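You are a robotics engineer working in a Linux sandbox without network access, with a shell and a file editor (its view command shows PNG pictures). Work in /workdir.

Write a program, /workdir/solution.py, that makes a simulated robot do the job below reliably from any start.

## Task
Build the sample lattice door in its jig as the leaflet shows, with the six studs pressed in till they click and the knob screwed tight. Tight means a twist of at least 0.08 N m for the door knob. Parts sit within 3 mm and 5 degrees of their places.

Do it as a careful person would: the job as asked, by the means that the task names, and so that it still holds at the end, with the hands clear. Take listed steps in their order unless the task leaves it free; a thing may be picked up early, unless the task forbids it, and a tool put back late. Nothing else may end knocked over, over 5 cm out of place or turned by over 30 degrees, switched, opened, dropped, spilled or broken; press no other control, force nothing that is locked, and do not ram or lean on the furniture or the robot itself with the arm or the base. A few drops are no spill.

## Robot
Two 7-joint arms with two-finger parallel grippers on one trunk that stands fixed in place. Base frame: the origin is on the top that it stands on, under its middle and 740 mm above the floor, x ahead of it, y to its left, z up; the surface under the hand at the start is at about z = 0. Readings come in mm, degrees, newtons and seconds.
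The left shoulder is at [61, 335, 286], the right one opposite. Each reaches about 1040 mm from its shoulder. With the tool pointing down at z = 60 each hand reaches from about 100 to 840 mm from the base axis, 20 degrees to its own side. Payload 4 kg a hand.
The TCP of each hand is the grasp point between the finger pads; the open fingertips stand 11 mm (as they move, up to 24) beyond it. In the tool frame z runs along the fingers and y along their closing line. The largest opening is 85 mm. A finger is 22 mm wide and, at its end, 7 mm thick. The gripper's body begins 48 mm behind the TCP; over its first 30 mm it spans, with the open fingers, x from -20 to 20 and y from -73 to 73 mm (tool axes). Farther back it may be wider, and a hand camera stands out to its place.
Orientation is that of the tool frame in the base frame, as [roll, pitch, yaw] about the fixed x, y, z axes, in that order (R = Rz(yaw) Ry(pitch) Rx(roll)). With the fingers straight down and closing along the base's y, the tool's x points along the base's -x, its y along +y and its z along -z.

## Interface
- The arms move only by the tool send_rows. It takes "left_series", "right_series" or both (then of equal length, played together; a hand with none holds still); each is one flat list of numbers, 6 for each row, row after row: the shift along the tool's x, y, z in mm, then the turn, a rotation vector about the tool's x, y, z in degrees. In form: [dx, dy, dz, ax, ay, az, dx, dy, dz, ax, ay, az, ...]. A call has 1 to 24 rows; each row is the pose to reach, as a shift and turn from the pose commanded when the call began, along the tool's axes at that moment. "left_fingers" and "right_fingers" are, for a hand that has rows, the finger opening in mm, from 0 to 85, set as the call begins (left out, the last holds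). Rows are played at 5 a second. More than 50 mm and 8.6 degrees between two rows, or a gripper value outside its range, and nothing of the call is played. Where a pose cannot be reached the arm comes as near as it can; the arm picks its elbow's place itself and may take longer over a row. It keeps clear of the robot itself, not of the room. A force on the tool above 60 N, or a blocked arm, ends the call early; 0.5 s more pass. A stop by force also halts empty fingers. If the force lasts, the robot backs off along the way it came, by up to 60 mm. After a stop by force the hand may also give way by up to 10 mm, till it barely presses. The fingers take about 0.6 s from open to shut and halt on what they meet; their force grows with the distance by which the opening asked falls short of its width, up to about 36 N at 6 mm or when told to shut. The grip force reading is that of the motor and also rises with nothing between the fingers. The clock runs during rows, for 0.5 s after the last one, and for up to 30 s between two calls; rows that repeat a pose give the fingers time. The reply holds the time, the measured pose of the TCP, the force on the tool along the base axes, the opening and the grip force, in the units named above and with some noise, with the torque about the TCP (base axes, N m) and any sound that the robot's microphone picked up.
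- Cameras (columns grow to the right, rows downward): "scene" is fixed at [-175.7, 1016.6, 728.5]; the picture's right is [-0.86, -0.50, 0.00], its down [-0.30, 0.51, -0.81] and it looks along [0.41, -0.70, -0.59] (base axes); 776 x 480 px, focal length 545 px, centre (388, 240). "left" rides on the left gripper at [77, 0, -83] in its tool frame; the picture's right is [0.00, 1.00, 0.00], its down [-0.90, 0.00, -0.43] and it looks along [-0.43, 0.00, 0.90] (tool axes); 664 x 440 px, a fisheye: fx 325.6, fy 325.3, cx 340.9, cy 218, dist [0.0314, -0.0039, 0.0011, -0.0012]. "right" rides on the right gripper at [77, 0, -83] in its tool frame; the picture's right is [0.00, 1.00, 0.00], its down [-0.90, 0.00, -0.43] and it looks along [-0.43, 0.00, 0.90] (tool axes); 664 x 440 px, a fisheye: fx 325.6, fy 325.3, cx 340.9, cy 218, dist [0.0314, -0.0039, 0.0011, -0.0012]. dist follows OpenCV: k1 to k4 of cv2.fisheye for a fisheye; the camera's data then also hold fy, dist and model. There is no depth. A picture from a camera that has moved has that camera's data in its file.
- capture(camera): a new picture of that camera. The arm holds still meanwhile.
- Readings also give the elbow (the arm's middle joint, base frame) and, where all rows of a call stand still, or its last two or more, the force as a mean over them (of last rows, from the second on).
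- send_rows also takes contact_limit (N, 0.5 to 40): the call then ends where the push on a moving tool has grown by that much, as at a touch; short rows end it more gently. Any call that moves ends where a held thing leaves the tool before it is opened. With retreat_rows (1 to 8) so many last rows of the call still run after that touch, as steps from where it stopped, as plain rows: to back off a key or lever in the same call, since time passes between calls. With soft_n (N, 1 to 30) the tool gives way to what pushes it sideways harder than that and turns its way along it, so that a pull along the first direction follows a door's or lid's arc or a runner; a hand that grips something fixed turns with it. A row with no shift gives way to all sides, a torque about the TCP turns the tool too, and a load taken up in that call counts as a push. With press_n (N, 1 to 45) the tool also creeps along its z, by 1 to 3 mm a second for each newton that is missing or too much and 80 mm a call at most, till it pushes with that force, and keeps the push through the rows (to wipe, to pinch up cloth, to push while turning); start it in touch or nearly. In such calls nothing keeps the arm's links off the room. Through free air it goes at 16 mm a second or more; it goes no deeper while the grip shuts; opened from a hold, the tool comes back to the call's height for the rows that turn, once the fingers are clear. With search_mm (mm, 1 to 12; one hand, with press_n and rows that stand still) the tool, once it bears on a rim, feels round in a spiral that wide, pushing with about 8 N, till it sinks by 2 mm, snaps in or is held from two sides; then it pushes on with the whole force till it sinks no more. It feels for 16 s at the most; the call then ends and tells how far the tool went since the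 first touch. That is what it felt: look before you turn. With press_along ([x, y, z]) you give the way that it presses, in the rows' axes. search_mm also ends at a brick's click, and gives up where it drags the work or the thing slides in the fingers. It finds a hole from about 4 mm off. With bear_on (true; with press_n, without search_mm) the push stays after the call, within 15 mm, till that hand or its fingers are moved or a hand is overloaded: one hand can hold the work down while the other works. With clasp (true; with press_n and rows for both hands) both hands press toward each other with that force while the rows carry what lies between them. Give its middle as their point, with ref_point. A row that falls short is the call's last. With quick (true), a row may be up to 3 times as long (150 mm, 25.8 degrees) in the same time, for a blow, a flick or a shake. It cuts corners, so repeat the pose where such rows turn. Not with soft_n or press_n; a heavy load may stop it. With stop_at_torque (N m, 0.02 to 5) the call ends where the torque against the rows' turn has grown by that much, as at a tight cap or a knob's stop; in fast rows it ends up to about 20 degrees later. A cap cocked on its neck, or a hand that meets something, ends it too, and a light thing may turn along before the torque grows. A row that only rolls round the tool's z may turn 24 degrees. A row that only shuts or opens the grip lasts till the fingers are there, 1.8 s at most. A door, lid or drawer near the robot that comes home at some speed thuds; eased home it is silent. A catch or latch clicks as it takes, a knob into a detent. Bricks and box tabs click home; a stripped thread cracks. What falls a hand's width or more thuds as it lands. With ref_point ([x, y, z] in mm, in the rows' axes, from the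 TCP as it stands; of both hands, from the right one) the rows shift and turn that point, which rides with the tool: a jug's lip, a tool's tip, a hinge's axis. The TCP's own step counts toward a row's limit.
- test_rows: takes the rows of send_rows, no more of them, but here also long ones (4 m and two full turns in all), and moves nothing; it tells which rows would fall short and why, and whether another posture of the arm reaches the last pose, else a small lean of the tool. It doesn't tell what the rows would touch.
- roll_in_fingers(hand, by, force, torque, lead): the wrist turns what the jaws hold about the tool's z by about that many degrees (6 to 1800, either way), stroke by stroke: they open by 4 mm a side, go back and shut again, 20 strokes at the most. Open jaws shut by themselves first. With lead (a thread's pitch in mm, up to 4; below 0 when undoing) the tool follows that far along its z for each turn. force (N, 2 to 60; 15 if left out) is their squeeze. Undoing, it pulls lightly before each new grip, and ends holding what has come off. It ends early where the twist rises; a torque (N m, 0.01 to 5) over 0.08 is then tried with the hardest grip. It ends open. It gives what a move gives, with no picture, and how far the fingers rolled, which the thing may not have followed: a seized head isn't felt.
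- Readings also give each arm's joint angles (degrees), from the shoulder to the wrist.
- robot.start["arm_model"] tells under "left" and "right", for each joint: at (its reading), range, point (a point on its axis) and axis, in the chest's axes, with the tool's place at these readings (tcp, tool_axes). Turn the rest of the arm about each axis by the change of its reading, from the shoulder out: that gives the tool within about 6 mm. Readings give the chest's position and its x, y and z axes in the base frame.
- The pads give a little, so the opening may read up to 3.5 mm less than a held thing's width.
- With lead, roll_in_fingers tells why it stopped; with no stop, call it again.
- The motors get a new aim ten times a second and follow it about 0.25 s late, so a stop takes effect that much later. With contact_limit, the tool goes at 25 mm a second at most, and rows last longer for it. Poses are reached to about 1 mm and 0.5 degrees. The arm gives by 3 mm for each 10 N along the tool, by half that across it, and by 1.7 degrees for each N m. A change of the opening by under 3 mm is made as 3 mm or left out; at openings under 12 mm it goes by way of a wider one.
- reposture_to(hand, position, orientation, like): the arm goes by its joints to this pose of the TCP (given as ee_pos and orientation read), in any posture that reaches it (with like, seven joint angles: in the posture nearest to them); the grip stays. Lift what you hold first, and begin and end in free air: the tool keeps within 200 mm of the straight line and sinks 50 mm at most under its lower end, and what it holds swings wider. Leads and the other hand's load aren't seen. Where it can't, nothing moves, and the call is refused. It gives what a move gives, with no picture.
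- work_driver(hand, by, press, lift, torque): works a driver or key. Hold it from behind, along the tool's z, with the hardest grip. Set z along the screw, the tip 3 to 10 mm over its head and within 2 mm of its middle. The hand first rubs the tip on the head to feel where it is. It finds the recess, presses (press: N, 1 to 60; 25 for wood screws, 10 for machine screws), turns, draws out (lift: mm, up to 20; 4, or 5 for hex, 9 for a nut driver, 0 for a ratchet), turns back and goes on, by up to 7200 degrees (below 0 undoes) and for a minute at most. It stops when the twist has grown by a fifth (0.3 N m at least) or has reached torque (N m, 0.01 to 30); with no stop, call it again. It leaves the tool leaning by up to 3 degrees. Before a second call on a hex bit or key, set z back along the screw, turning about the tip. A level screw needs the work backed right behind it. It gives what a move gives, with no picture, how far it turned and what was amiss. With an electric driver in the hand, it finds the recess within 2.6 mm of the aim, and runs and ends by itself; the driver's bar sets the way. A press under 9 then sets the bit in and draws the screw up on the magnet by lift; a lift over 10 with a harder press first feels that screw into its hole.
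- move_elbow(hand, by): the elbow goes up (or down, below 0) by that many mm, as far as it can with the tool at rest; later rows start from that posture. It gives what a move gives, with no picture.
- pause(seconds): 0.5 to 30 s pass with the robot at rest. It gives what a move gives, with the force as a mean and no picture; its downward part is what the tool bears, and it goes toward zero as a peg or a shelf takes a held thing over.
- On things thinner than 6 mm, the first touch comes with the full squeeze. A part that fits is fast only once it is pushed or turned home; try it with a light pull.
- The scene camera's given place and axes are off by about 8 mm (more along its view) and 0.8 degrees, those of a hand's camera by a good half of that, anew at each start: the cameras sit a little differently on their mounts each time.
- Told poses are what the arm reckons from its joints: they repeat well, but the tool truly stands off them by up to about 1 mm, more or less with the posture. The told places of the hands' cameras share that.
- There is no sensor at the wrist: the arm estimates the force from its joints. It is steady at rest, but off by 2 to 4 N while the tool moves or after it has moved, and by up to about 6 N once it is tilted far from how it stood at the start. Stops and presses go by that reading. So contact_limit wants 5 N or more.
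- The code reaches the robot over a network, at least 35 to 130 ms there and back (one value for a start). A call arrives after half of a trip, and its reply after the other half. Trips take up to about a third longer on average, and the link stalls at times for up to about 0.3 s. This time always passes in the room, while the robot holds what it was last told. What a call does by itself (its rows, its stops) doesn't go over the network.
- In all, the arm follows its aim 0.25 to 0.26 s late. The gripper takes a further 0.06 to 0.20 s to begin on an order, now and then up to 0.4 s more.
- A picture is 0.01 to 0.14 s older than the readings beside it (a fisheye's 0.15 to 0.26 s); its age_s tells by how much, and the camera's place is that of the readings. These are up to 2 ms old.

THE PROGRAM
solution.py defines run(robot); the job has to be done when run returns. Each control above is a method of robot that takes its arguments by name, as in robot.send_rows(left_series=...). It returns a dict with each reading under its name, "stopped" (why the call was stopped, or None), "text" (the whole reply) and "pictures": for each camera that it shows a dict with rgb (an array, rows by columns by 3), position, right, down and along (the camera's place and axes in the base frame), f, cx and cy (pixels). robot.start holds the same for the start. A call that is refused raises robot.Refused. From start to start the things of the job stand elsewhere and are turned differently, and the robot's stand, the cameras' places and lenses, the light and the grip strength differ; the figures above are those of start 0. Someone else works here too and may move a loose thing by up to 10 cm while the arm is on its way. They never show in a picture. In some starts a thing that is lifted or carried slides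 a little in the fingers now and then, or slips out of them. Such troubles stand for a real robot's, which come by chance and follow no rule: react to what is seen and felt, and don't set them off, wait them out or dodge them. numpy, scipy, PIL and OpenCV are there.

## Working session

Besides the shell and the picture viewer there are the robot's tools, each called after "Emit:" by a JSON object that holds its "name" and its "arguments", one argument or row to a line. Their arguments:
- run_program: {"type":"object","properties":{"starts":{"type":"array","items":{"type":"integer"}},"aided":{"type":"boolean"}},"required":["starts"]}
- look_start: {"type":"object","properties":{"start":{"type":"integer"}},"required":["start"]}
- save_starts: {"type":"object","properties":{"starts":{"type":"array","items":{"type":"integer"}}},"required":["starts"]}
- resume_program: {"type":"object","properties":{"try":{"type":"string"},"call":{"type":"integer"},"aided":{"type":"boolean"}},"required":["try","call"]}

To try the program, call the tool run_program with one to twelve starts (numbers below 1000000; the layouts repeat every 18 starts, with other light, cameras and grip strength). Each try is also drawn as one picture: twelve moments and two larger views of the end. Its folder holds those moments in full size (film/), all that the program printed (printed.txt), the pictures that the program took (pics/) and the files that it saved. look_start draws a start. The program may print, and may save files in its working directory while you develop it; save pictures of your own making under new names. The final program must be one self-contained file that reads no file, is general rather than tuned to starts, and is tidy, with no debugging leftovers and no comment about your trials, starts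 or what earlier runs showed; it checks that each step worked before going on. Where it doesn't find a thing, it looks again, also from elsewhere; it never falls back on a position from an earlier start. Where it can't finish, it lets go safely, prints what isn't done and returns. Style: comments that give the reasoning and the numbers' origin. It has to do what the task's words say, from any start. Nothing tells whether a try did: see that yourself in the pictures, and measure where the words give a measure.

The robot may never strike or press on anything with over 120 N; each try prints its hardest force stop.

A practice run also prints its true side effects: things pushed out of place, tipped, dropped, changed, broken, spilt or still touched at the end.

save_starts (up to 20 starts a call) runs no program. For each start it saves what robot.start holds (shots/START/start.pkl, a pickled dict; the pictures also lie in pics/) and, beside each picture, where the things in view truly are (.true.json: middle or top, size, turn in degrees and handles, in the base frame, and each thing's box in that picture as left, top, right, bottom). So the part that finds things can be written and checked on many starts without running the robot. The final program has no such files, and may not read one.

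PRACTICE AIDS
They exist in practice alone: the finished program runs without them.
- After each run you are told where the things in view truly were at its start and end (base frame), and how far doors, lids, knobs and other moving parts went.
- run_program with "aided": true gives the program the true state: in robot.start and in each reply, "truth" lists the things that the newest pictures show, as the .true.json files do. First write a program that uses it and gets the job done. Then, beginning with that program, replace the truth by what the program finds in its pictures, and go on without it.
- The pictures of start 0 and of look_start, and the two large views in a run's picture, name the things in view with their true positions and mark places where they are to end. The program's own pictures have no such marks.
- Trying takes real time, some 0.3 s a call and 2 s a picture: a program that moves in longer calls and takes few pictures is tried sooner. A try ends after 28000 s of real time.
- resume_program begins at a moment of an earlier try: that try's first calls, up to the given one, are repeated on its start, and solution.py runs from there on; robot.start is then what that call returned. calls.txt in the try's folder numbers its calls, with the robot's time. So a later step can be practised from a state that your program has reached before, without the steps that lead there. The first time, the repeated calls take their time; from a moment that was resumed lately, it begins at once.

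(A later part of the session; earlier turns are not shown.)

Emit:
{"name": "run_program", "arguments": {
  "starts": [0,5,15,17]
}}

```text
start 0: the program ran to its end; ended at 24 s after 32 calls; force stops 0; side effects: none; picture: runs/007_start0/film.png
truly, at the start (base frame, mm): hinge stile middle [567.0, 529.0, 11.0], turned 92.0 degrees; lock stile middle [479.0, -62.0, 16.0], turned -87.0 degrees; kick rail middle [290.0, 428.0, 10.0], turned 102.0 degrees; lock rail middle [492.0, 288.0, 10.0], turned -178.0 degrees; head rail middle [305.0, 360.0, 10.0], turned -90.0 degrees; muntin middle [165.0, 596.0, 6.0], turned 102.0 degrees; raised panel middle [179.0, -261.0, 9.0], turned 50.0 degrees; long lattice bar middle [404.0, -170.0, 6.0], turned 108.0 degrees; raised panel middle [169.0, -371.0, 9.0], turned 179.0 degrees; long lattice bar middle [429.0, -357.0, 6.0], turned -164.0 degrees; short lattice bar middle [278.0, -131.0, 6.0], turned 79.0 degrees; short lattice bar middle [577.0, -199.0, 6.0], turned 13.0 degrees; short lattice bar middle [95.0, -28.0, 6.0], turned 178.0 degrees; door stud middle [346.0, 525.0, 7.0], turned 164.0 degrees; door stud middle [259.0, 318.0, 7.0], turned 88.0 degrees; door stud middle [474.0, 423.0, 7.0], turned 90.0 degrees
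truly, at the end (base frame, mm): hinge stile middle [567.0, 529.0, 11.0], turned 92.0 degrees; lock stile middle [479.0, -62.0, 16.0], turned -87.0 degrees; kick rail middle [290.0, 428.0, 10.0], turned 102.0 degrees; lock rail middle [492.0, 288.0, 10.0], turned -178.0 degrees; head rail middle [305.0, 360.0, 10.0], turned -90.0 degrees; muntin middle [165.0, 596.0, 6.0], turned 102.0 degrees; raised panel middle [179.0, -261.0, 9.0], turned 50.0 degrees; long lattice bar middle [404.0, -170.0, 6.0], turned 108.0 degrees; raised panel middle [169.0, -371.0, 9.0], turned 179.0 degrees; long lattice bar middle [429.0, -357.0, 6.0], turned -164.0 degrees; short lattice bar middle [278.0, -131.0, 6.0], turned 79.0 degrees; short lattice bar middle [577.0, -199.0, 6.0], turned 13.0 degrees; short lattice bar middle [95.0, -28.0, 6.0], turned 178.0 degrees; door stud middle [346.0, 525.0, 7.0], turned 164.0 degrees; door stud middle [259.0, 318.0, 7.0], turned 88.0 degrees; door stud middle [474.0, 423.0, 7.0], turned 90.0 degrees
4, -0.1, -1.3] w 85.3 0.0  
[53.7, 7.0, -7.2, 89.8, 0.8, 93.0, -0.9]
 8.1 [ -46.3 -621.4  361.9] err [-0.4 -0.3  0.3] [-0.06  0.13  0.02] F [1.3, -1.4, -0.6] w 85.3 0.1  
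[-70.0, 7.9, 47.1, 90.9, -4.4, 93.6, 7.5]
 9.9 [359.1 250.1 362.1] err [-0.1  0.3  0.5] [ 0.12  0.07 -0.02] F [-0.8, 0.3, 0.3] w 85.3 0.0  
[26.6, 6.8, 13.5, 90.0, -1.1, 93.5, 2.0]
 9.9 [ 166.3 -620.9  362.2] err [0.4 0.2 0.6] [0.06 0.13 0.12] F [0.8, -1.5, 1.3] w 85.3 0.1  
[-45.6, 7.0, 28.4, 90.4, -2.5, 93.5, 4.2]
 11.7 [412.7 235.4 323.1] err [-0.1 -0.1  0.9] [-0.24  0.17  0.17] F [-0.5, -2.3, -2.1] w 85.3 0.1  
[31.8, -9.5, 14.4, 117.3, 4.1, 47.0, -4.4]
 11.7 [ 184.5 -672.8  322.9] err [-0.4  0.5  0.7] [ 0.12 -0.05 -0.06] F [3.2, -3.1, -0.1] w 85.3 0.1  
[-43.4, -10.3, 22.3, 117.6, 7.4, 47.2, -7.7]
 13.3 [376.  512.6 322.6] err [-0.4 -0.   0.4] [-0.16 -0.09 -0.08] F [-0.1, -1.2, -0.9] w 85.3 0.0  
[10.9, -12.1, 33.4, 118.0, 12.5, 47.7, -13.0]
 13.3 [ 376.3 -512.2  322.5] err [-0.1  0.4  0.3] [-0.05 -0.09 -0.  ] F [0.9, -0.8, 0.2] w 85.3 0.1  
[-24.3, -9.0, 5.0, 117.3, 1.5, 46.5, -1.4]
 15.1 [328.6 485.2 362. ] err [0.3 0.3 0.4] [ 0.17  0.1  -0.03] F [-0.5, -1.0, -1.0] w 85.3 0.0  
[2.1, 7.3, 37.4, 90.7, -3.3, 93.4, 5.6]
 15.1 [ 328.  -484.7  362. ] err [-0.3  0.2  0.4] [-0.27 -0.08  0.23] F [0.7, -1.0, -0.4] w 85.3 0.1  
[-24.2, 6.7, 6.6, 90.1, -0.4, 93.1, 1.0]
 17.3 [165.  621.  361.4] err [-0.9 -0.1 -0.2] [-0.09  0.03 -0.  ] F [0.2, -1.8, -1.2] w 85.3 0.0  
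[-24.0, 8.9, 55.2, 91.1, -5.7, 93.8, 9.6]
 17.3 [ 360.1 -250.3  361.8] err [ 0.9 -0.5  0.2] [-0.  -0.   0.1] F [0.9, -1.1, -0.8] w 85.3 0.1  
[2.1, 7.7, -14.7, 89.2, 1.7, 93.3, -1.8]
 19.9 [184.6 673.3 322.2] err [-0.3  0.  -0. ] [-0.06  0.12 -0.06] F [-0.8, -0.5, -1.0] w 85.3 0.0  
[-23.5, -12.9, 37.5, 118.0, 15.2, 48.2, -15.7]
 19.9 [ 412.7 -235.4  322.4] err [-0.1  0.1  0.2] [0.  0.  0.2] F [1.5, 1.1, -0.6] w 85.3 0.1  
[0.0, -8.7, -12.2, 116.8, -4.1, 46.8, 4.9]
 21.6 [-65.5 672.8 321.8] err [-0.6 -0.5 -0.4] [-0.12  0.05 -0.16] F [0.2, -0.1, -0.1] w 85.3 0.0  
[-44.7, -17.8, 49.4, 118.3, 25.3, 51.1, -26.4]
 21.6 [242.5 -13.3 322.3] err [-0.1  0.3  0.1] [-0.13 -0.03  0.16] F [0.1, 0.2, -0.4] w 85.3 0.1  
[17.8, -9.9, -34.4, 116.1, -11.5, 47.7, 13.1]
 23.4 [-46.4 620.9 361.5] err [-0.5 -0.2 -0.1] [-0.03  0.09  0.08] F [1.1, -0.9, -2.2] w 85.3 0.1  
[-65.3, 8.6, 53.3, 91.1, -5.3, 93.7, 8.9]
 23.4 [214.3 -61.2 361.2] err [-0.6  0.5 -0.4] [ 0.21 -0.24  0.02] F [1.7, -0.2, 0.0] w 85.3 0.0  
[26.3, 9.9, -40.5, 89.0, 5.4, 93.2, -7.0]

start 5: the program crashed; ended at 5 s after 6 calls; force stops 0; side effects: none; picture: runs/007_start5/film.png
truly, at the start (base frame, mm): hinge stile middle [385.0, 810.0, 11.0], turned -91.0 degrees; lock stile middle [392.0, 439.0, 16.0], turned 87.0 degrees; kick rail middle [131.0, 1002.0, 10.0], turned -79.0 degrees; lock rail middle [153.0, 932.0, 10.0], turned -90.0 degrees; head rail middle [177.0, 882.0, 10.0], turned -92.0 degrees; muntin middle [131.0, 1088.0, 6.0], turned -138.0 degrees; raised panel middle [175.0, 280.0, 9.0], turned -13.0 degrees; long lattice bar middle [259.0, 299.0, 6.0], turned -86.0 degrees; raised panel middle [223.0, 110.0, 9.0], turned -16.0 degrees; long lattice bar middle [308.0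, 318.0, 6.0], turned -94.0 degrees; short lattice bar middle [-10.0, 532.0, 6.0], turned 158.0 degrees; short lattice bar middle [-35.0, 350.0, 6.0], turned -159.0 degrees; short lattice bar middle [22.0, 127.0, 6.0], turned 62.0 degrees; door stud middle [264.0, 1022.0, 7.0], turned -161.0 degrees; door stud middle [8.0, 788.0, 7.0], turned 102.0 degrees; door stud middle [477.0, 1020.0, 7.0], turned -137.0 degrees
truly, at the end (base frame, mm): hinge stile middle [385.0, 810.0, 11.0], turned -91.0 degrees; lock stile middle [392.0, 439.0, 16.0], turned 87.0 degrees; kick rail middle [131.0, 1002.0, 10.0], turned -79.0 degrees; lock rail middle [153.0, 932.0, 10.0], turned -90.0 degrees; head rail middle [177.0, 882.0, 10.0], turned -92.0 degrees; muntin middle [131.0, 1088.0, 6.0], turned -138.0 degrees; raised panel middle [175.0, 280.0, 9.0], turned -13.0 degrees; long lattice bar middle [259.0, 299.0, 6.0], turned -86.0 degrees; raised panel middle [223.0, 110.0, 9.0], turned -16.0 degrees; long lattice bar middle [308.0, 318.0, 6.0], turned -94.0 degrees; short lattice bar middle [-10.0, 532.0, 6.0], turned 158.0 degrees; short lattice bar middle [-35.0, 350.0, 6.0], turned -159.0 degrees; short lattice bar middle [22.0, 127.0, 6.0], turned 62.0 degrees; door stud middle [264.0, 1022.0, 7.0], turned -161.0 degrees; door stud middle [8.0, 788.0, 7.0], turned 102.0 degrees; door stud middle [477.0, 1020.0, 7.0], turned -137.0 degrees
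 4.7 [407.3 173.8 312.2] err [164.7 160.2 -10. ] [-9.59 28.87 99.48] F [0.3, 2.2, -0.4] w 85.2 0.0 stopped in row 12 (right hand): the arm was blocked (hand on something outside); the commanded pose is now the measured one ['stops so far: 1', 'stopped in row 12 (right hand): the arm was blocked (hand on something outside); the commanded pose is now the measured one']
[43.2, 2.1, 23.7, 105.0, -5.9, 62.0, -61.5]
 4.7 [ 450.8 -526.   354.9] err [515.7 147.3  32.7] [ -1.27   8.65 121.37] F [0.4, 5.2, 1.3] w 84.8 0.0 stopped in row 12 (right hand): the arm was blocked (hand on something outside); the commanded pose is now the measured one ['stops so far: 1', 'stopped in row 12 (right hand): the arm was blocked (hand on something outside); the commanded pose is now the measured one']
[5.6, 3.3, 43.1, 99.2, -16.3, 60.7, 55.9]
Traceback (most recent call last):
  File "solution.py", line 132, in run
    both(b,g,quick=True)
    ~~~~^^^^^^^^^^^^^^^^
  File "solution.py", line 120, in both
    b.last=b.r.send_rows(**a,quick=quick)
           ~~~~~~~~~~~~~^^^^^^^^^^^^^^^^^
Refused: series must be a list of 6 to 144 entries

start 15: the program ran to its end; ended at 25 s after 32 calls; force stops 0; side effects: none; picture: runs/007_start15/film.png
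truly, at the start (base frame, mm): hinge stile middle [479.0, 754.0, 11.0], turned 89.0 degrees; lock stile middle [468.0, 252.0, 16.0], turned -87.0 degrees; kick rail middle [299.0, 790.0, 10.0], turned -93.0 degrees; lock rail middle [281.0, 716.0, 10.0], turned -97.0 degrees; head rail middle [305.0, 660.0, 10.0], turned -90.0 degrees; muntin middle [217.0, 865.0, 6.0], turned 5.0 degrees; raised panel middle [351.0, 23.0, 9.0], turned 163.0 degrees; long lattice bar middle [212.0, 150.0, 6.0], turned -177.0 degrees; raised panel middle [130.0, -73.0, 9.0], turned -149.0 degrees; long lattice bar middle [422.0, 95.0, 6.0], turned -90.0 degrees; short lattice bar middle [201.0, 213.0, 6.0], turned -105.0 degrees; short lattice bar middle [54.0, 138.0, 6.0], turned -22.0 degrees; short lattice bar middle [288.0, 96.0, 6.0], turned -94.0 degrees; door stud middle [365.0, 889.0, 7.0], turned 150.0 degrees; door stud middle [247.0, 622.0, 7.0], turned 168.0 degrees; door stud middle [532.0, 782.0, 7.0], turned 125.0 degrees
truly, at the end (base frame, mm): hinge stile middle [479.0, 754.0, 11.0], turned 89.0 degrees; lock stile middle [468.0, 252.0, 16.0], turned -87.0 degrees; kick rail middle [299.0, 790.0, 10.0], turned -93.0 degrees; lock rail middle [281.0, 716.0, 10.0], turned -97.0 degrees; head rail middle [305.0, 660.0, 10.0], turned -90.0 degrees; muntin middle [217.0, 865.0, 6.0], turned 5.0 degrees; raised panel middle [351.0, 23.0, 9.0], turned 163.0 degrees; long lattice bar middle [212.0, 150.0, 6.0], turned -177.0 degrees; raised panel middle [130.0, -73.0, 9.0], turned -149.0 degrees; long lattice bar middle [422.0, 95.0, 6.0], turned -90.0 degrees; short lattice bar middle [201.0, 213.0, 6.0], turned -105.0 degrees; short lattice bar middle [54.0,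 138.0, 6.0], turned -22.0 degrees; short lattice bar middle [288.0, 96.0, 6.0], turned -94.0 degrees; door stud middle [365.0, 889.0, 7.0], turned 150.0 degrees; door stud middle [247.0, 622.0, 7.0], turned 168.0 degrees; door stud middle [532.0, 782.0, 7.0], turned 125.0 degrees
.8] w 85.2 0.1  
[20.5, 11.3, -48.2, 88.8, 6.9, 93.5, -8.9]
 8.5 [ -45.9 -621.1  361. ] err [ 0.  -0.  -0.6] [0.03 0.09 0.02] F [-1.3, 1.6, -0.1] w 85.2 0.1  
[-69.3, 8.0, 48.0, 91.1, -4.6, 93.4, 7.6]
 11.0 [359.5 249.3 361. ] err [ 0.3 -0.5 -0.6] [-0.05 -0.19 -0.1 ] F [0.0, -1.5, -0.5] w 85.2 0.0  
[-7.9, 8.5, -26.8, 89.2, 3.1, 93.1, -4.0]
 11.0 [ 165.6 -621.8  361.3] err [-0.3 -0.7 -0.3] [-0.03  0.09  0.02] F [0.3, 1.5, -0.1] w 85.2 0.1  
[-44.9, 7.1, 29.4, 90.5, -2.7, 93.3, 4.5]
 12.9 [413.  234.2 321.3] err [ 0.2 -1.3 -0.9] [-0.15  0.14  0.02] F [-2.0, -0.2, 0.3] w 85.2 0.1  
[-11.4, -8.7, -21.8, 116.4, -7.0, 47.0, 7.6]
 12.9 [ 184.7 -673.6  321.7] err [-0.2 -0.3 -0.5] [0.19 0.07 0.2 ] F [0.3, 0.9, -0.9] w 85.2 0.2  
[-42.4, -10.1, 23.3, 117.6, 7.5, 47.1, -7.5]
 14.9 [376.6 512.  322.2] err [ 0.2 -0.6 -0. ] [-0.08 -0.05  0.16] F [2.5, 0.0, 0.3] w 85.2 0.1  
[-30.4, -8.7, -0.2, 117.1, -0.2, 46.7, 0.1]
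 14.9 [ 377.2 -511.9  321.8] err [ 0.8  0.7 -0.4] [-0.16  0.09  0.32] F [-1.8, -1.2, -2.1] w 85.2 0.0  
[-23.3, -8.8, 5.8, 117.2, 1.7, 46.6, -1.3]
 17.6 [327.7 485.  361.5] err [-0.6  0.1 -0.1] [-0.04 -0.14  0.12] F [-0.4, -0.4, 0.5] w 85.2 0.0  
[-29.7, 6.9, 0.8, 89.9, -0.2, 93.1, 0.4]
 17.6 [ 328.3 -485.3  361.2] err [ 0.  -0.4 -0.4] [ 0.09 -0.05  0.08] F [1.1, 0.1, 0.3] w 85.2 0.2  
[-23.6, 6.9, 7.8, 90.0, -0.8, 93.2, 1.5]
 19.4 [165.3 621.5 361.4] err [-0.6  0.4 -0.2] [-0.09  0.03  0.2 ] F [-1.0, -1.3, -1.6] w 85.2 0.1  
[-52.1, 6.9, 21.1, 90.3, -1.9, 93.3, 3.2]
 19.4 [ 359.  -248.9  361.3] err [-0.2  0.9 -0.3] [ 0.03 -0.1   0.1 ] F [-1.4, -0.1, 1.0] w 85.2 0.1  
[3.1, 7.5, -13.7, 89.6, 1.5, 93.0, -1.9]
 21.3 [184.5 672.8 321.8] err [-0.4 -0.5 -0.4] [-0.12 -0.05  0.26] F [-0.2, -2.9, -0.9] w 85.2 0.0  
[-54.5, -9.4, 13.2, 117.4, 4.1, 46.9, -4.4]
 21.3 [ 413.2 -235.3  322. ] err [ 0.4  0.2 -0.2] [ 0.11 -0.07  0.04] F [-2.8, -0.2, -1.0] w 85.2 0.1  
[1.0, -8.6, -11.4, 116.9, -3.8, 46.5, 4.4]
 23.0 [-65.8 673.1 322.1] err [-0.9 -0.2 -0.1] [-0.16 -0.15 -0.04] F [2.7, -2.3, -1.2] w 85.2 0.0  
[-71.6, -11.5, 31.8, 117.8, 11.3, 47.6, -11.6]
 23.0 [242.7 -13.4 322.6] err [0.1 0.2 0.4] [-0.13 -0.03  0.06] F [-0.6, 0.5, -1.8] w 85.2 0.1  
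[21.8, -9.6, -31.2, 116.2, -10.2, 47.5, 11.6]
 24.9 [-47.  621.2 361.7] err [-1.1  0.1  0.1] [ 0.13 -0.06 -0.08] F [1.2, -0.6, -0.7] w 85.2 0.2  
[-76.1, 7.4, 39.9, 90.8, -3.7, 93.4, 6.5]
 24.9 [215.5 -60.9 361.6] err [ 0.6  0.8 -0. ] [-0.01 -0.22 -0.17] F [0.5, 0.3, -0.9] w 85.2 0.0  
[29.4, 9.7, -36.6, 88.7, 4.9, 93.4, -6.4]

start 17: the program ran to its end; ended at 26 s after 32 calls; force stops 0; side effects: none; picture: runs/007_start17/film.png
truly, at the start (base frame, mm): hinge stile middle [487.0, 60.0, 11.0], turned -90.0 degrees; lock stile middle [482.0, -310.0, 16.0], turned -92.0 degrees; kick rail middle [257.0, 238.0, 10.0], turned -90.0 degrees; lock rail middle [292.0, 181.0, 10.0], turned -95.0 degrees; head rail middle [289.0, 111.0, 10.0], turned -89.0 degrees; muntin middle [226.0, 319.0, 6.0], turned 131.0 degrees; raised panel middle [155.0, -481.0, 9.0], turned 32.0 degrees; long lattice bar middle [389.0, -460.0, 6.0], turned -90.0 degrees; raised panel middle [554.0, -543.0, 9.0], turned 67.0 degrees; long lattice bar middle [379.0, -645.0, 6.0], turned 3.0 degrees; short lattice bar middle [217.0, -558.0, 6.0], turned 103.0 degrees; short lattice bar middle [226.0, -396.0, 6.0], turned 89.0 degrees; short lattice bar middle [327.0, -451.0, 6.0], turned 2.0 degrees; door stud middle [527.0, 270.0, 7.0], turned 37.0 degrees; door stud middle [379.0, 300.0, 7.0], turned -114.0 degrees; door stud middle [644.0, 314.0, 7.0], turned -50.0 degrees
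truly, at the end (base frame, mm): hinge stile middle [487.0, 60.0, 11.0], turned -90.0 degrees; lock stile middle [482.0, -310.0, 16.0], turned -92.0 degrees; kick rail middle [257.0, 238.0, 10.0], turned -90.0 degrees; lock rail middle [292.0, 181.0, 10.0], turned -95.0 degrees; head rail middle [289.0, 111.0, 10.0], turned -89.0 degrees; muntin middle [226.0, 319.0, 6.0], turned 131.0 degrees; raised panel middle [155.0, -481.0, 9.0], turned 32.0 degrees; long lattice bar middle [389.0, -460.0, 6.0], turned -90.0 degrees; raised panel middle [554.0, -543.0, 9.0], turned 67.0 degrees; long lattice bar middle [379.0, -645.0, 6.0], turned 3.0 degrees; short lattice bar middle [217.0, -558.0, 6.0], turned 103.0 degrees; short lattice bar middle [226.0, -396.0, 6.0], turned 89.0 degrees; short lattice bar middle [327.0, -451.0, 6.0], turned 2.0 degrees; door stud middle [644.0, 314.0, 7.0], turned -50.0 degrees; door stud middle [371.0, 68.0, 7.0], turned -5.0 degrees; door knob middle [84.0, -586.0, 14.0], turned 107.0 degrees
02] F [1.6, -0.2, 1.3] w 85.2 0.1  
[40.7, 8.1, -22.5, 89.1, 2.6, 93.3, -3.4]
 8.6 [ -46.  -621.3  361.2] err [-0.1 -0.2 -0.4] [-0.  -0.  -0.2] F [-0.8, 0.9, 0.0] w 85.2 0.0  
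[-58.5, 10.1, 62.6, 91.3, -7.0, 93.9, 11.4]
 11.1 [359.1 249.1 361.9] err [-0.1 -0.7  0.3] [ 0.19 -0.05  0.07] F [-0.8, 0.8, -0.4] w 85.2 0.0  
[14.0, 7.1, -1.2, 89.6, 0.3, 93.3, -0.3]
 11.1 [ 165.2 -621.6  361.6] err [-0.7 -0.5 -0. ] [ 0.13 -0.06  0.08] F [-1.2, 0.9, -0.6] w 85.2 0.1  
[-32.8, 7.8, 44.1, 90.8, -4.3, 93.6, 7.3]
 13.8 [412.4 235.4 322.5] err [-0.4 -0.1  0.3] [0.11 0.07 0.04] F [1.0, 0.7, 0.3] w 85.2 0.1  
[12.9, -8.7, -1.5, 116.9, -0.6, 46.9, 0.8]
 13.8 [ 184.9 -673.7  322.4] err [-0.  -0.4  0.2] [ 0.16 -0.14  0.28] F [0.5, 1.7, -0.3] w 85.2 0.1  
[-29.5, -11.8, 33.4, 117.8, 12.0, 47.7, -12.1]
 16.2 [375.9 512.8 321.9] err [-0.5  0.2 -0.3] [ 0.08  0.05 -0.16] F [0.4, -0.4, 0.8] w 85.2 0.1  
[-5.3, -10.1, 20.8, 117.7, 6.8, 46.9, -6.8]
 16.2 [ 375.8 -512.9  322.4] err [-0.6 -0.3  0.2] [-0.13 -0.04 -0.04] F [0.5, 0.7, 0.4] w 85.2 0.0  
[-11.3, -9.7, 15.8, 117.6, 5.3, 46.7, -5.4]
 18.8 [328.6 484.3 362.2] err [ 0.3 -0.6  0.6] [-0.  -0.   0.1] F [0.3, 0.2, 1.5] w 85.2 0.2  
[-8.4, 6.8, 25.2, 90.4, -2.3, 93.4, 3.6]
 18.8 [ 327.9 -485.3  361.6] err [-0.4 -0.4 -0. ] [-0.14 -0.04  0.02] F [0.9, 0.0, -1.6] w 85.2 0.0  
[-13.3, 6.7, 19.4, 90.4, -1.6, 93.2, 2.9]
 20.4 [165.3 620.6 361.6] err [-0.6 -0.5 -0. ] [-0.07 -0.18 -0.17] F [1.5, 0.3, 0.2] w 85.2 0.1  
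[-32.7, 7.6, 44.0, 91.0, -4.2, 93.5, 7.2]
 20.4 [ 358.4 -249.   361.5] err [-0.8  0.8 -0.1] [0.  0.  0.2] F [-1.1, 0.2, -0.5] w 85.2 0.0  
[12.4, 7.0, -2.9, 89.8, 0.3, 93.2, -0.2]
 22.3 [184.2 673.1 322. ] err [-0.7 -0.2 -0.2] [-0.31  0.02  0.16] F [-1.0, -0.1, 0.5] w 85.2 0.1  
[-29.7, -11.7, 33.0, 117.7, 12.2, 48.0, -12.9]
 22.3 [ 412.1 -235.7  322. ] err [-0.7 -0.2 -0.2] [0.06 0.12 0.04] F [-0.7, 0.4, -0.6] w 85.2 0.1  
[11.2, -8.7, -2.8, 117.1, -1.2, 46.7, 1.6]
 23.9 [-65.6 672.5 322.3] err [-0.7 -0.8  0.1] [-0.16 -0.15  0.06] F [0.9, 0.7, 1.6] w 85.2 0.1  
[-50.0, -16.1, 46.5, 118.1, 21.9, 50.2, -22.9]
 23.9 [242.2 -14.2 322.2] err [-0.4 -0.6 -0. ] [-0.13 -0.03 -0.14] F [0.4, -0.3, -0.5] w 85.2 0.0  
[31.3, -9.1, -23.6, 116.5, -7.4, 47.1, 8.2]
 25.9 [-46.9 620.4 361.9] err [-1.  -0.7  0.3] [ 0.15  0.16 -0.12] F [0.6, -0.9, 0.8] w 85.2 0.1  
[-69.0, 7.8, 48.3, 91.1, -4.4, 93.4, 7.9]
 25.9 [215.2 -61.8 361.9] err [ 0.3 -0.1  0.3] [ 0.31 -0.06  0.18] F [1.6, 2.2, -0.1] w 85.2 0.0  
[36.3, 8.4, -27.5, 89.1, 3.1, 93.1, -3.7]
```

```bash
cd /workdir; ls -la --time-style=full-iso runs | tail -5; cat runs/*_start5/printed.txt | cut -c1-150 | head -12
```

```text
drwxr-xr-x  4 agent agent 4096 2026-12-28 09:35:19.095963989 +0000 006_start16
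drwxr-xr-x  4 agent agent 4096 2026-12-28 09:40:08.503950992 +0000 007_start0
drwxr-xr-x  4 agent agent 4096 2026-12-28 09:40:15.159950693 +0000 007_start15
drwxr-xr-x  4 agent agent 4096 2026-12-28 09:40:23.583950315 +0000 007_start17
drwxr-xr-x  4 agent agent 4096 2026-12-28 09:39:08.115953704 +0000 007_start5
 4.7 [407.3 173.8 312.2] err [164.7 160.2 -10. ] [-9.59 28.87 99.48] F [0.3, 2.2, -0.4] w 85.2 0.0 stopped in row 12 (right hand): the arm was blocked
[43.2, 2.1, 23.7, 105.0, -5.9, 62.0, -61.5]
 4.7 [ 450.8 -526.   354.9] err [515.7 147.3  32.7] [ -1.27   8.65 121.37] F [0.4, 5.2, 1.3] w 84.8 0.0 stopped in row 12 (right hand): the arm was bl
[5.6, 3.3, 43.1, 99.2, -16.3, 60.7, 55.9]
Traceback (most recent call last):
  File "solution.py", line 132, in run
    both(b,g,quick=True)
    ~~~~^^^^^^^^^^^^^^^^
```

```bash
cd /workdir; ls -la . dev runs; wc -l dev/*.py; cat dev/base0.py dev/kin0.py dev/base1.py dev/ex5.py
```

```text
.:
total 40
drwxr-xr-x  7 agent agent 4096 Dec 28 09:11 .
drwxr-xr-x 22 root  root  4096 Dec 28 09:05 ..
drwxr-xr-x  2 agent agent 4096 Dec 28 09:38 dev
-rw-r--r--  1 agent agent  692 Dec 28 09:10 lay.py
drwxr-xr-x  2 agent agent 4096 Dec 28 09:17 pics
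drwxr-xr-x 11 agent agent 4096 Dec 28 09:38 runs
drwxr-xr-x 20 agent agent 4096 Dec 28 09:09 shots
-rw-r--r--  1 agent agent 7082 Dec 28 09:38 solution.py
drwxr-xr-x  3 agent agent 4096 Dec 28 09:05 start0

dev:
total 80
drwxr-xr-x 2 agent agent 4096 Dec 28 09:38 .
drwxr-xr-x 7 agent agent 4096 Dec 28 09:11 ..
-rw-r--r-- 1 agent agent 3790 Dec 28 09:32 all.pk
-rw-r--r-- 1 agent agent 1682 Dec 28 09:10 base0.py
-rw-r--r-- 1 agent agent 2499 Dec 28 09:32 base1.py
-rw-r--r-- 1 agent agent  500 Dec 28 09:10 ex1.py
-rw-r--r-- 1 agent agent  727 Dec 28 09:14 ex2.py
-rw-r--r-- 1 agent agent 1703 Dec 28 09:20 ex3.py
-rw-r--r-- 1 agent agent 1075 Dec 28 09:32 ex4.py
-rw-r--r-- 1 agent agent 1432 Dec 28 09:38 ex5.py
-rw-r--r-- 1 agent agent  841 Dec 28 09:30 jig.pk
-rw-r--r-- 1 agent agent  824 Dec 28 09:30 jig2.pk
-rw-r--r-- 1 agent agent 1469 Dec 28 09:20 kin0.py
-rw-r--r-- 1 agent agent 1711 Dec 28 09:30 m1.py
-rw-r--r-- 1 agent agent  684 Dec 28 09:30 m2.py
-rw-r--r-- 1 agent agent 4724 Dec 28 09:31 m3.py
-rw-r--r-- 1 agent agent 4715 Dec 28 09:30 meas.py
-rw-r--r-- 1 agent agent 1805 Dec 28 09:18 vis0.py

runs:
total 44
drwxr-xr-x 11 agent agent 4096 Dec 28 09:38 .
drwxr-xr-x  7 agent agent 4096 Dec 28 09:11 ..
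drwxr-xr-x  3 agent agent 4096 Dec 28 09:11 002_start16
drwxr-xr-x  4 agent agent 4096 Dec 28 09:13 003_start16
drwxr-xr-x  4 agent agent 4096 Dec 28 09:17 004_start16
drwxr-xr-x  4 agent agent 4096 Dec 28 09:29 005_start16
drwxr-xr-x  4 agent agent 4096 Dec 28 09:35 006_start16
drwxr-xr-x  4 agent agent 4096 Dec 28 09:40 007_start0
drwxr-xr-x  4 agent agent 4096 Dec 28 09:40 007_start15
drwxr-xr-x  4 agent agent 4096 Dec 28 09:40 007_start17
drwxr-xr-x  4 agent agent 4096 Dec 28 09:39 007_start5
   36 dev/base0.py
   40 dev/base1.py
   11 dev/ex1.py
   14 dev/ex2.py
   38 dev/ex3.py
   22 dev/ex4.py
   29 dev/ex5.py
   29 dev/kin0.py
   31 dev/m1.py
   11 dev/m2.py
   70 dev/m3.py
   88 dev/meas.py
   35 dev/vis0.py
  454 total
import numpy as np, cv2, math, pickle
from scipy.spatial.transform import Rotation as Rot
def Rrpy(o): return Rot.from_euler('xyz',o,degrees=True).as_matrix()
def Rz(a): return Rot.from_euler('z',a,degrees=True).as_matrix()
def Ry(a): return Rot.from_euler('y',a,degrees=True).as_matrix()
def Rx(a): return Rot.from_euler('x',a,degrees=True).as_matrix()
DOWN=np.diag([-1.,1.,-1.])
CAM=np.array([77.,0,-83.])
class Bot:
    def __init__(s,robot):
        s.r=robot; s.last=robot.start
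    def pose(s,h): return np.array(s.last[h+'_ee_pos'],float),Rrpy(s.last[h+'_orientation'])
    def rows(s,h,wps,step=45.,turn=8.):
        p0,R0=s.pose(h); p,R=p0,R0; out=[]
        for q,Q in wps:
            q=np.array(q,float); rv=Rot.from_matrix(R.T@Q).as_rotvec()
            n=max(1,int(math.ceil(max(np.linalg.norm(q-p)/step,np.degrees(np.linalg.norm(rv))/turn))))
            for i in range(1,n+1):
                out.append((p+(q-p)*i/n,R@Rot.from_rotvec(rv*i/n).as_matrix()))
            p,R=q,Q
        return out
    def go(s,h,wps,fingers=None,step=45.,turn=8.,**kw):
        pts=s.rows(h,wps,step,turn)
        while pts:
            ch,pts=pts[:24],pts[24:]
            p0,R0=s.pose(h); ser=[]
            for q,Q in ch: ser+=list(R0.T@(q-p0))+list(np.degrees(Rot.from_matrix(R0.T@Q).as_rotvec()))
            a={h+'_series':[float(v) for v in ser]}
            if fingers is not None: a[h+'_fingers']=float(fingers)
            s.last=s.r.send_rows(**a,**kw)
            if s.last['stopped']: print('STOP',s.last['stopped']); break
        return s.last
    def look(s,h,cam,Rt):
        s.go(h,[(np.array(cam,float)-Rt@CAM,Rt)])
        r=s.r.capture(camera=h)
        return r
SH={'left':np.array([60,330,285.8]),'right':np.array([60,-330,285.8])}
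SG={'left':np.array([-1,1,1,1,1,1,1.]),'right':np.array([1,1,-1,1,-1,1,-1.])}
L1,L2,L3=420.8,314.3,309.5
def ik(h,p,R,q3=0.,flip=1):
    W=np.array(p,float)-L3*R[:,2]-SH[h]; d=np.linalg.norm(W)
    c=(d*d-L1*L1-L2*L2)/(2*L1*L2)
    if abs(c)>1: return None
    q4=math.acos(c); t=math.radians(q3)
    v=np.array([L2*math.sin(q4)*math.cos(t),L2*math.sin(q4)*math.sin(t),L1+L2*c])
    r2=W[0]**2+W[1]**2-v[1]**2
    if r2<0: return None
    r=math.sqrt(r2)
    q1=math.atan2(W[1],W[0])-math.atan2(v[1],r)
    q2=math.atan2(r,W[2])-math.atan2(v[0],v[2])
    q1,q2,q4=np.degrees([q1,q2,q4])
    M=(Rz(q1)@Ry(q2)@Rz(q3)@Ry(q4)).T@R@Rz(180)
    q6=flip*math.degrees(math.acos(np.clip(M[2,2],-1,1)))
    q5=math.degrees(math.atan2(flip*M[1,2],flip*M[0,2])); q7=math.degrees(math.atan2(flip*M[2,1],-flip*M[2,0]))
    return (np.array([q1,q2,q3,q4,q5,q6,q7])*SG[h]+180)%360-180
def rpy(R): return [float(v) for v in Rot.from_matrix(R).as_euler('xyz',degrees=True)]
def repo(b,h,p,R,q3=0):
    q=ik(h,p,R,q3)
    t=b.last['clock']
    try:
        b.last=b.r.reposture_to(hand=h,position=[float(v) for v in p],orientation=rpy(R),like=[float(v) for v in q])
        print('repo',h,np.round(p),q.round(),b.last[h+'_joint angles'],b.last[h+'_ee_pos'],round(b.last['clock']-t,1),b.last['stopped'])
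        return True
    except b.r.Refused as e:
        print('refused',h,np.round(p),q.round(),e); return False
class Bot1:
    def __init__(s,robot):
        s.r=robot; s.last=robot.start
        s.cmd={h:s.pose(h) for h in ('left','right')}
    def pose(s,h): return np.array(s.last[h+'_ee_pos'],float),Rrpy(s.last[h+'_orientation'])
    def show(s,h,tag=''):
        p,R=s.pose(h); c,C=s.cmd[h]; L=s.last
        print(tag,L['clock'],p,'err',(p-c).round(1),np.degrees(Rot.from_matrix(R@C.T).as_rotvec()).round(2),'F',L[h+'_force'],'w',L[h+'_grip_width'],L[h+'_grasp_force'],L['stopped'] or '',extra(L))
    def send(s,h,pts,fingers=None,**kw):
        while pts:
            ch,pts=pts[:24],pts[24:]
            p0,R0=s.cmd[h]; ser=[]
            for q,Q in ch: ser+=list(R0.T@(q-p0))+list(np.degrees(Rot.from_matrix(R0.T@Q).as_rotvec()))
            a={h+'_series':[float(v) for v in ser]}
            if fingers is not None: a[h+'_fingers']=float(fingers)
            s.last=s.r.send_rows(**a,**kw); s.cmd[h]=ch[-1]
            if s.last['stopped'] or 'press_n' in kw or 'soft_n' in kw: s.cmd[h]=s.pose(h); break
        return s.last
    def go(s,h,p,R=None,fingers=None,step=48.,turn=8.4,hold=0,**kw):
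        p0,R0=s.cmd[h]; R=R0 if R is None else R; p=np.array(p,float); rv=Rot.from_matrix(R0.T@R).as_rotvec()
        n=max(1,int(math.ceil(max(np.linalg.norm(p-p0)/step,np.degrees(np.linalg.norm(rv))/turn))))
        pts=[(p0+(p-p0)*i/n,R0@Rot.from_rotvec(rv*i/n).as_matrix()) for i in range(1,n+1)]
        return s.send(h,pts+pts[-1:]*hold,fingers,**kw)
    def arc(s,h,p,R,fingers=None,hold=1,flip=1):
        q0=np.array(s.last[h+'_joint angles']); q1=ik(h,p,R,flip=flip); q0=ik(h,*s.cmd[h],flip=1 if q0[5]>0 else -1) if abs(q0[6])<150 else q0
        for n in range(1,200):
            pts=[fk(h,q0+(q1-q0)*i/n) for i in range(1,n+1)]; pts[-1]=(np.array(p,float),R)
            prev=[s.cmd[h]]+pts[:-1]
            if all(np.linalg.norm(a[0]-b[0])<48 and Rot.from_matrix(a[1].T@b[1]).magnitude()<.147 for a,b in zip(prev,pts)): break
        return s.send(h,pts+pts[-1:]*hold,fingers)
    def grip(s,h,w): return s.send(h,[s.cmd[h]],w)
def extra(L):
    t=[l for l in L['text'].split('\n') if not l.startswith(('clock','left_','right_','chest','left joints','right joints'))]
    return t or ''
def fk(h,q):
    q=q*SG[h]; R=Rz(q[0])@Ry(q[1]); p=SH[h]+L1*R[:,2]; R=R@Rz(q[2])@Ry(q[3]); p=p+L2*R[:,2]
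    R=R@Rz(q[4])@Ry(q[5])@Rz(q[6]+180); return p+L3*R[:,2],R
def tool(yaw,tilt=0):
    # camera side toward yaw; tilt>0 raises the camera side
    c=Rz(yaw)@np.diag([1.,-1,-1]); return c@Ry(tilt)
def both(b,goals,quick=False):
    paths={}
    for n in range(1,25):
        ok=True
        for h,(p,R) in goals.items():
            q0=np.array(b.last[h+'_joint angles']); q1=ik(h,p,R); off=b.cmd[h][0]-fk(h,q0)[0]
            pts=[fk(h,q0+(q1-q0)*i/n) for i in range(1,n+1)]; pts=[(a+off*(1-(i+1)/n),A) for i,(a,A) in enumerate(pts)]; pts[-1]=(p,R)
            k=2 if quick else 1
            ok&=all(np.linalg.norm(a[0]-c[0])<48*k and Rot.from_matrix(a[1].T@c[1]).magnitude()<.147*k for a,c in zip([b.cmd[h]]+pts[:-1],pts))
            paths[h]=pts+pts[-1:]
        if ok: break
    a={}
    for h,pts in paths.items():
        p0,R0=b.cmd[h]; a[h+'_series']=[float(v) for q,Q in pts for v in list(R0.T@(q-p0))+list(np.degrees(Rot.from_matrix(R0.T@Q).as_rotvec()))]; b.cmd[h]=pts[-1]
    b.last=b.r.send_rows(**a,quick=quick)
    for h in goals: b.show(h); print(b.last[h+'_joint angles'])
def run(robot):
    b=Bot1(robot)
    both(b,{h:(np.array([*b.cmd[h][0][:2],340.]),b.cmd[h][1]) for h in SH} if 0 else {}) if 0 else None
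    for h in SH: b.go(h,(*b.cmd[h][0][:2],340.))
    AZ=(-60,-15,30,70,110); tl=[25,-10]
    for i in range(5):
        for t in tl:
            g={}
            for h,az in (('left',AZ[i]),('right',-AZ[4-i])):
                R=tool(az,t); cam=SH[h]*[1,1,0]+Rz(az)@[400,0,430]; g[h]=(cam-R@CAM,R)
            both(b,g,quick=True)
            for h in g: robot.capture(camera=h)
        tl=tl[::-1]
```

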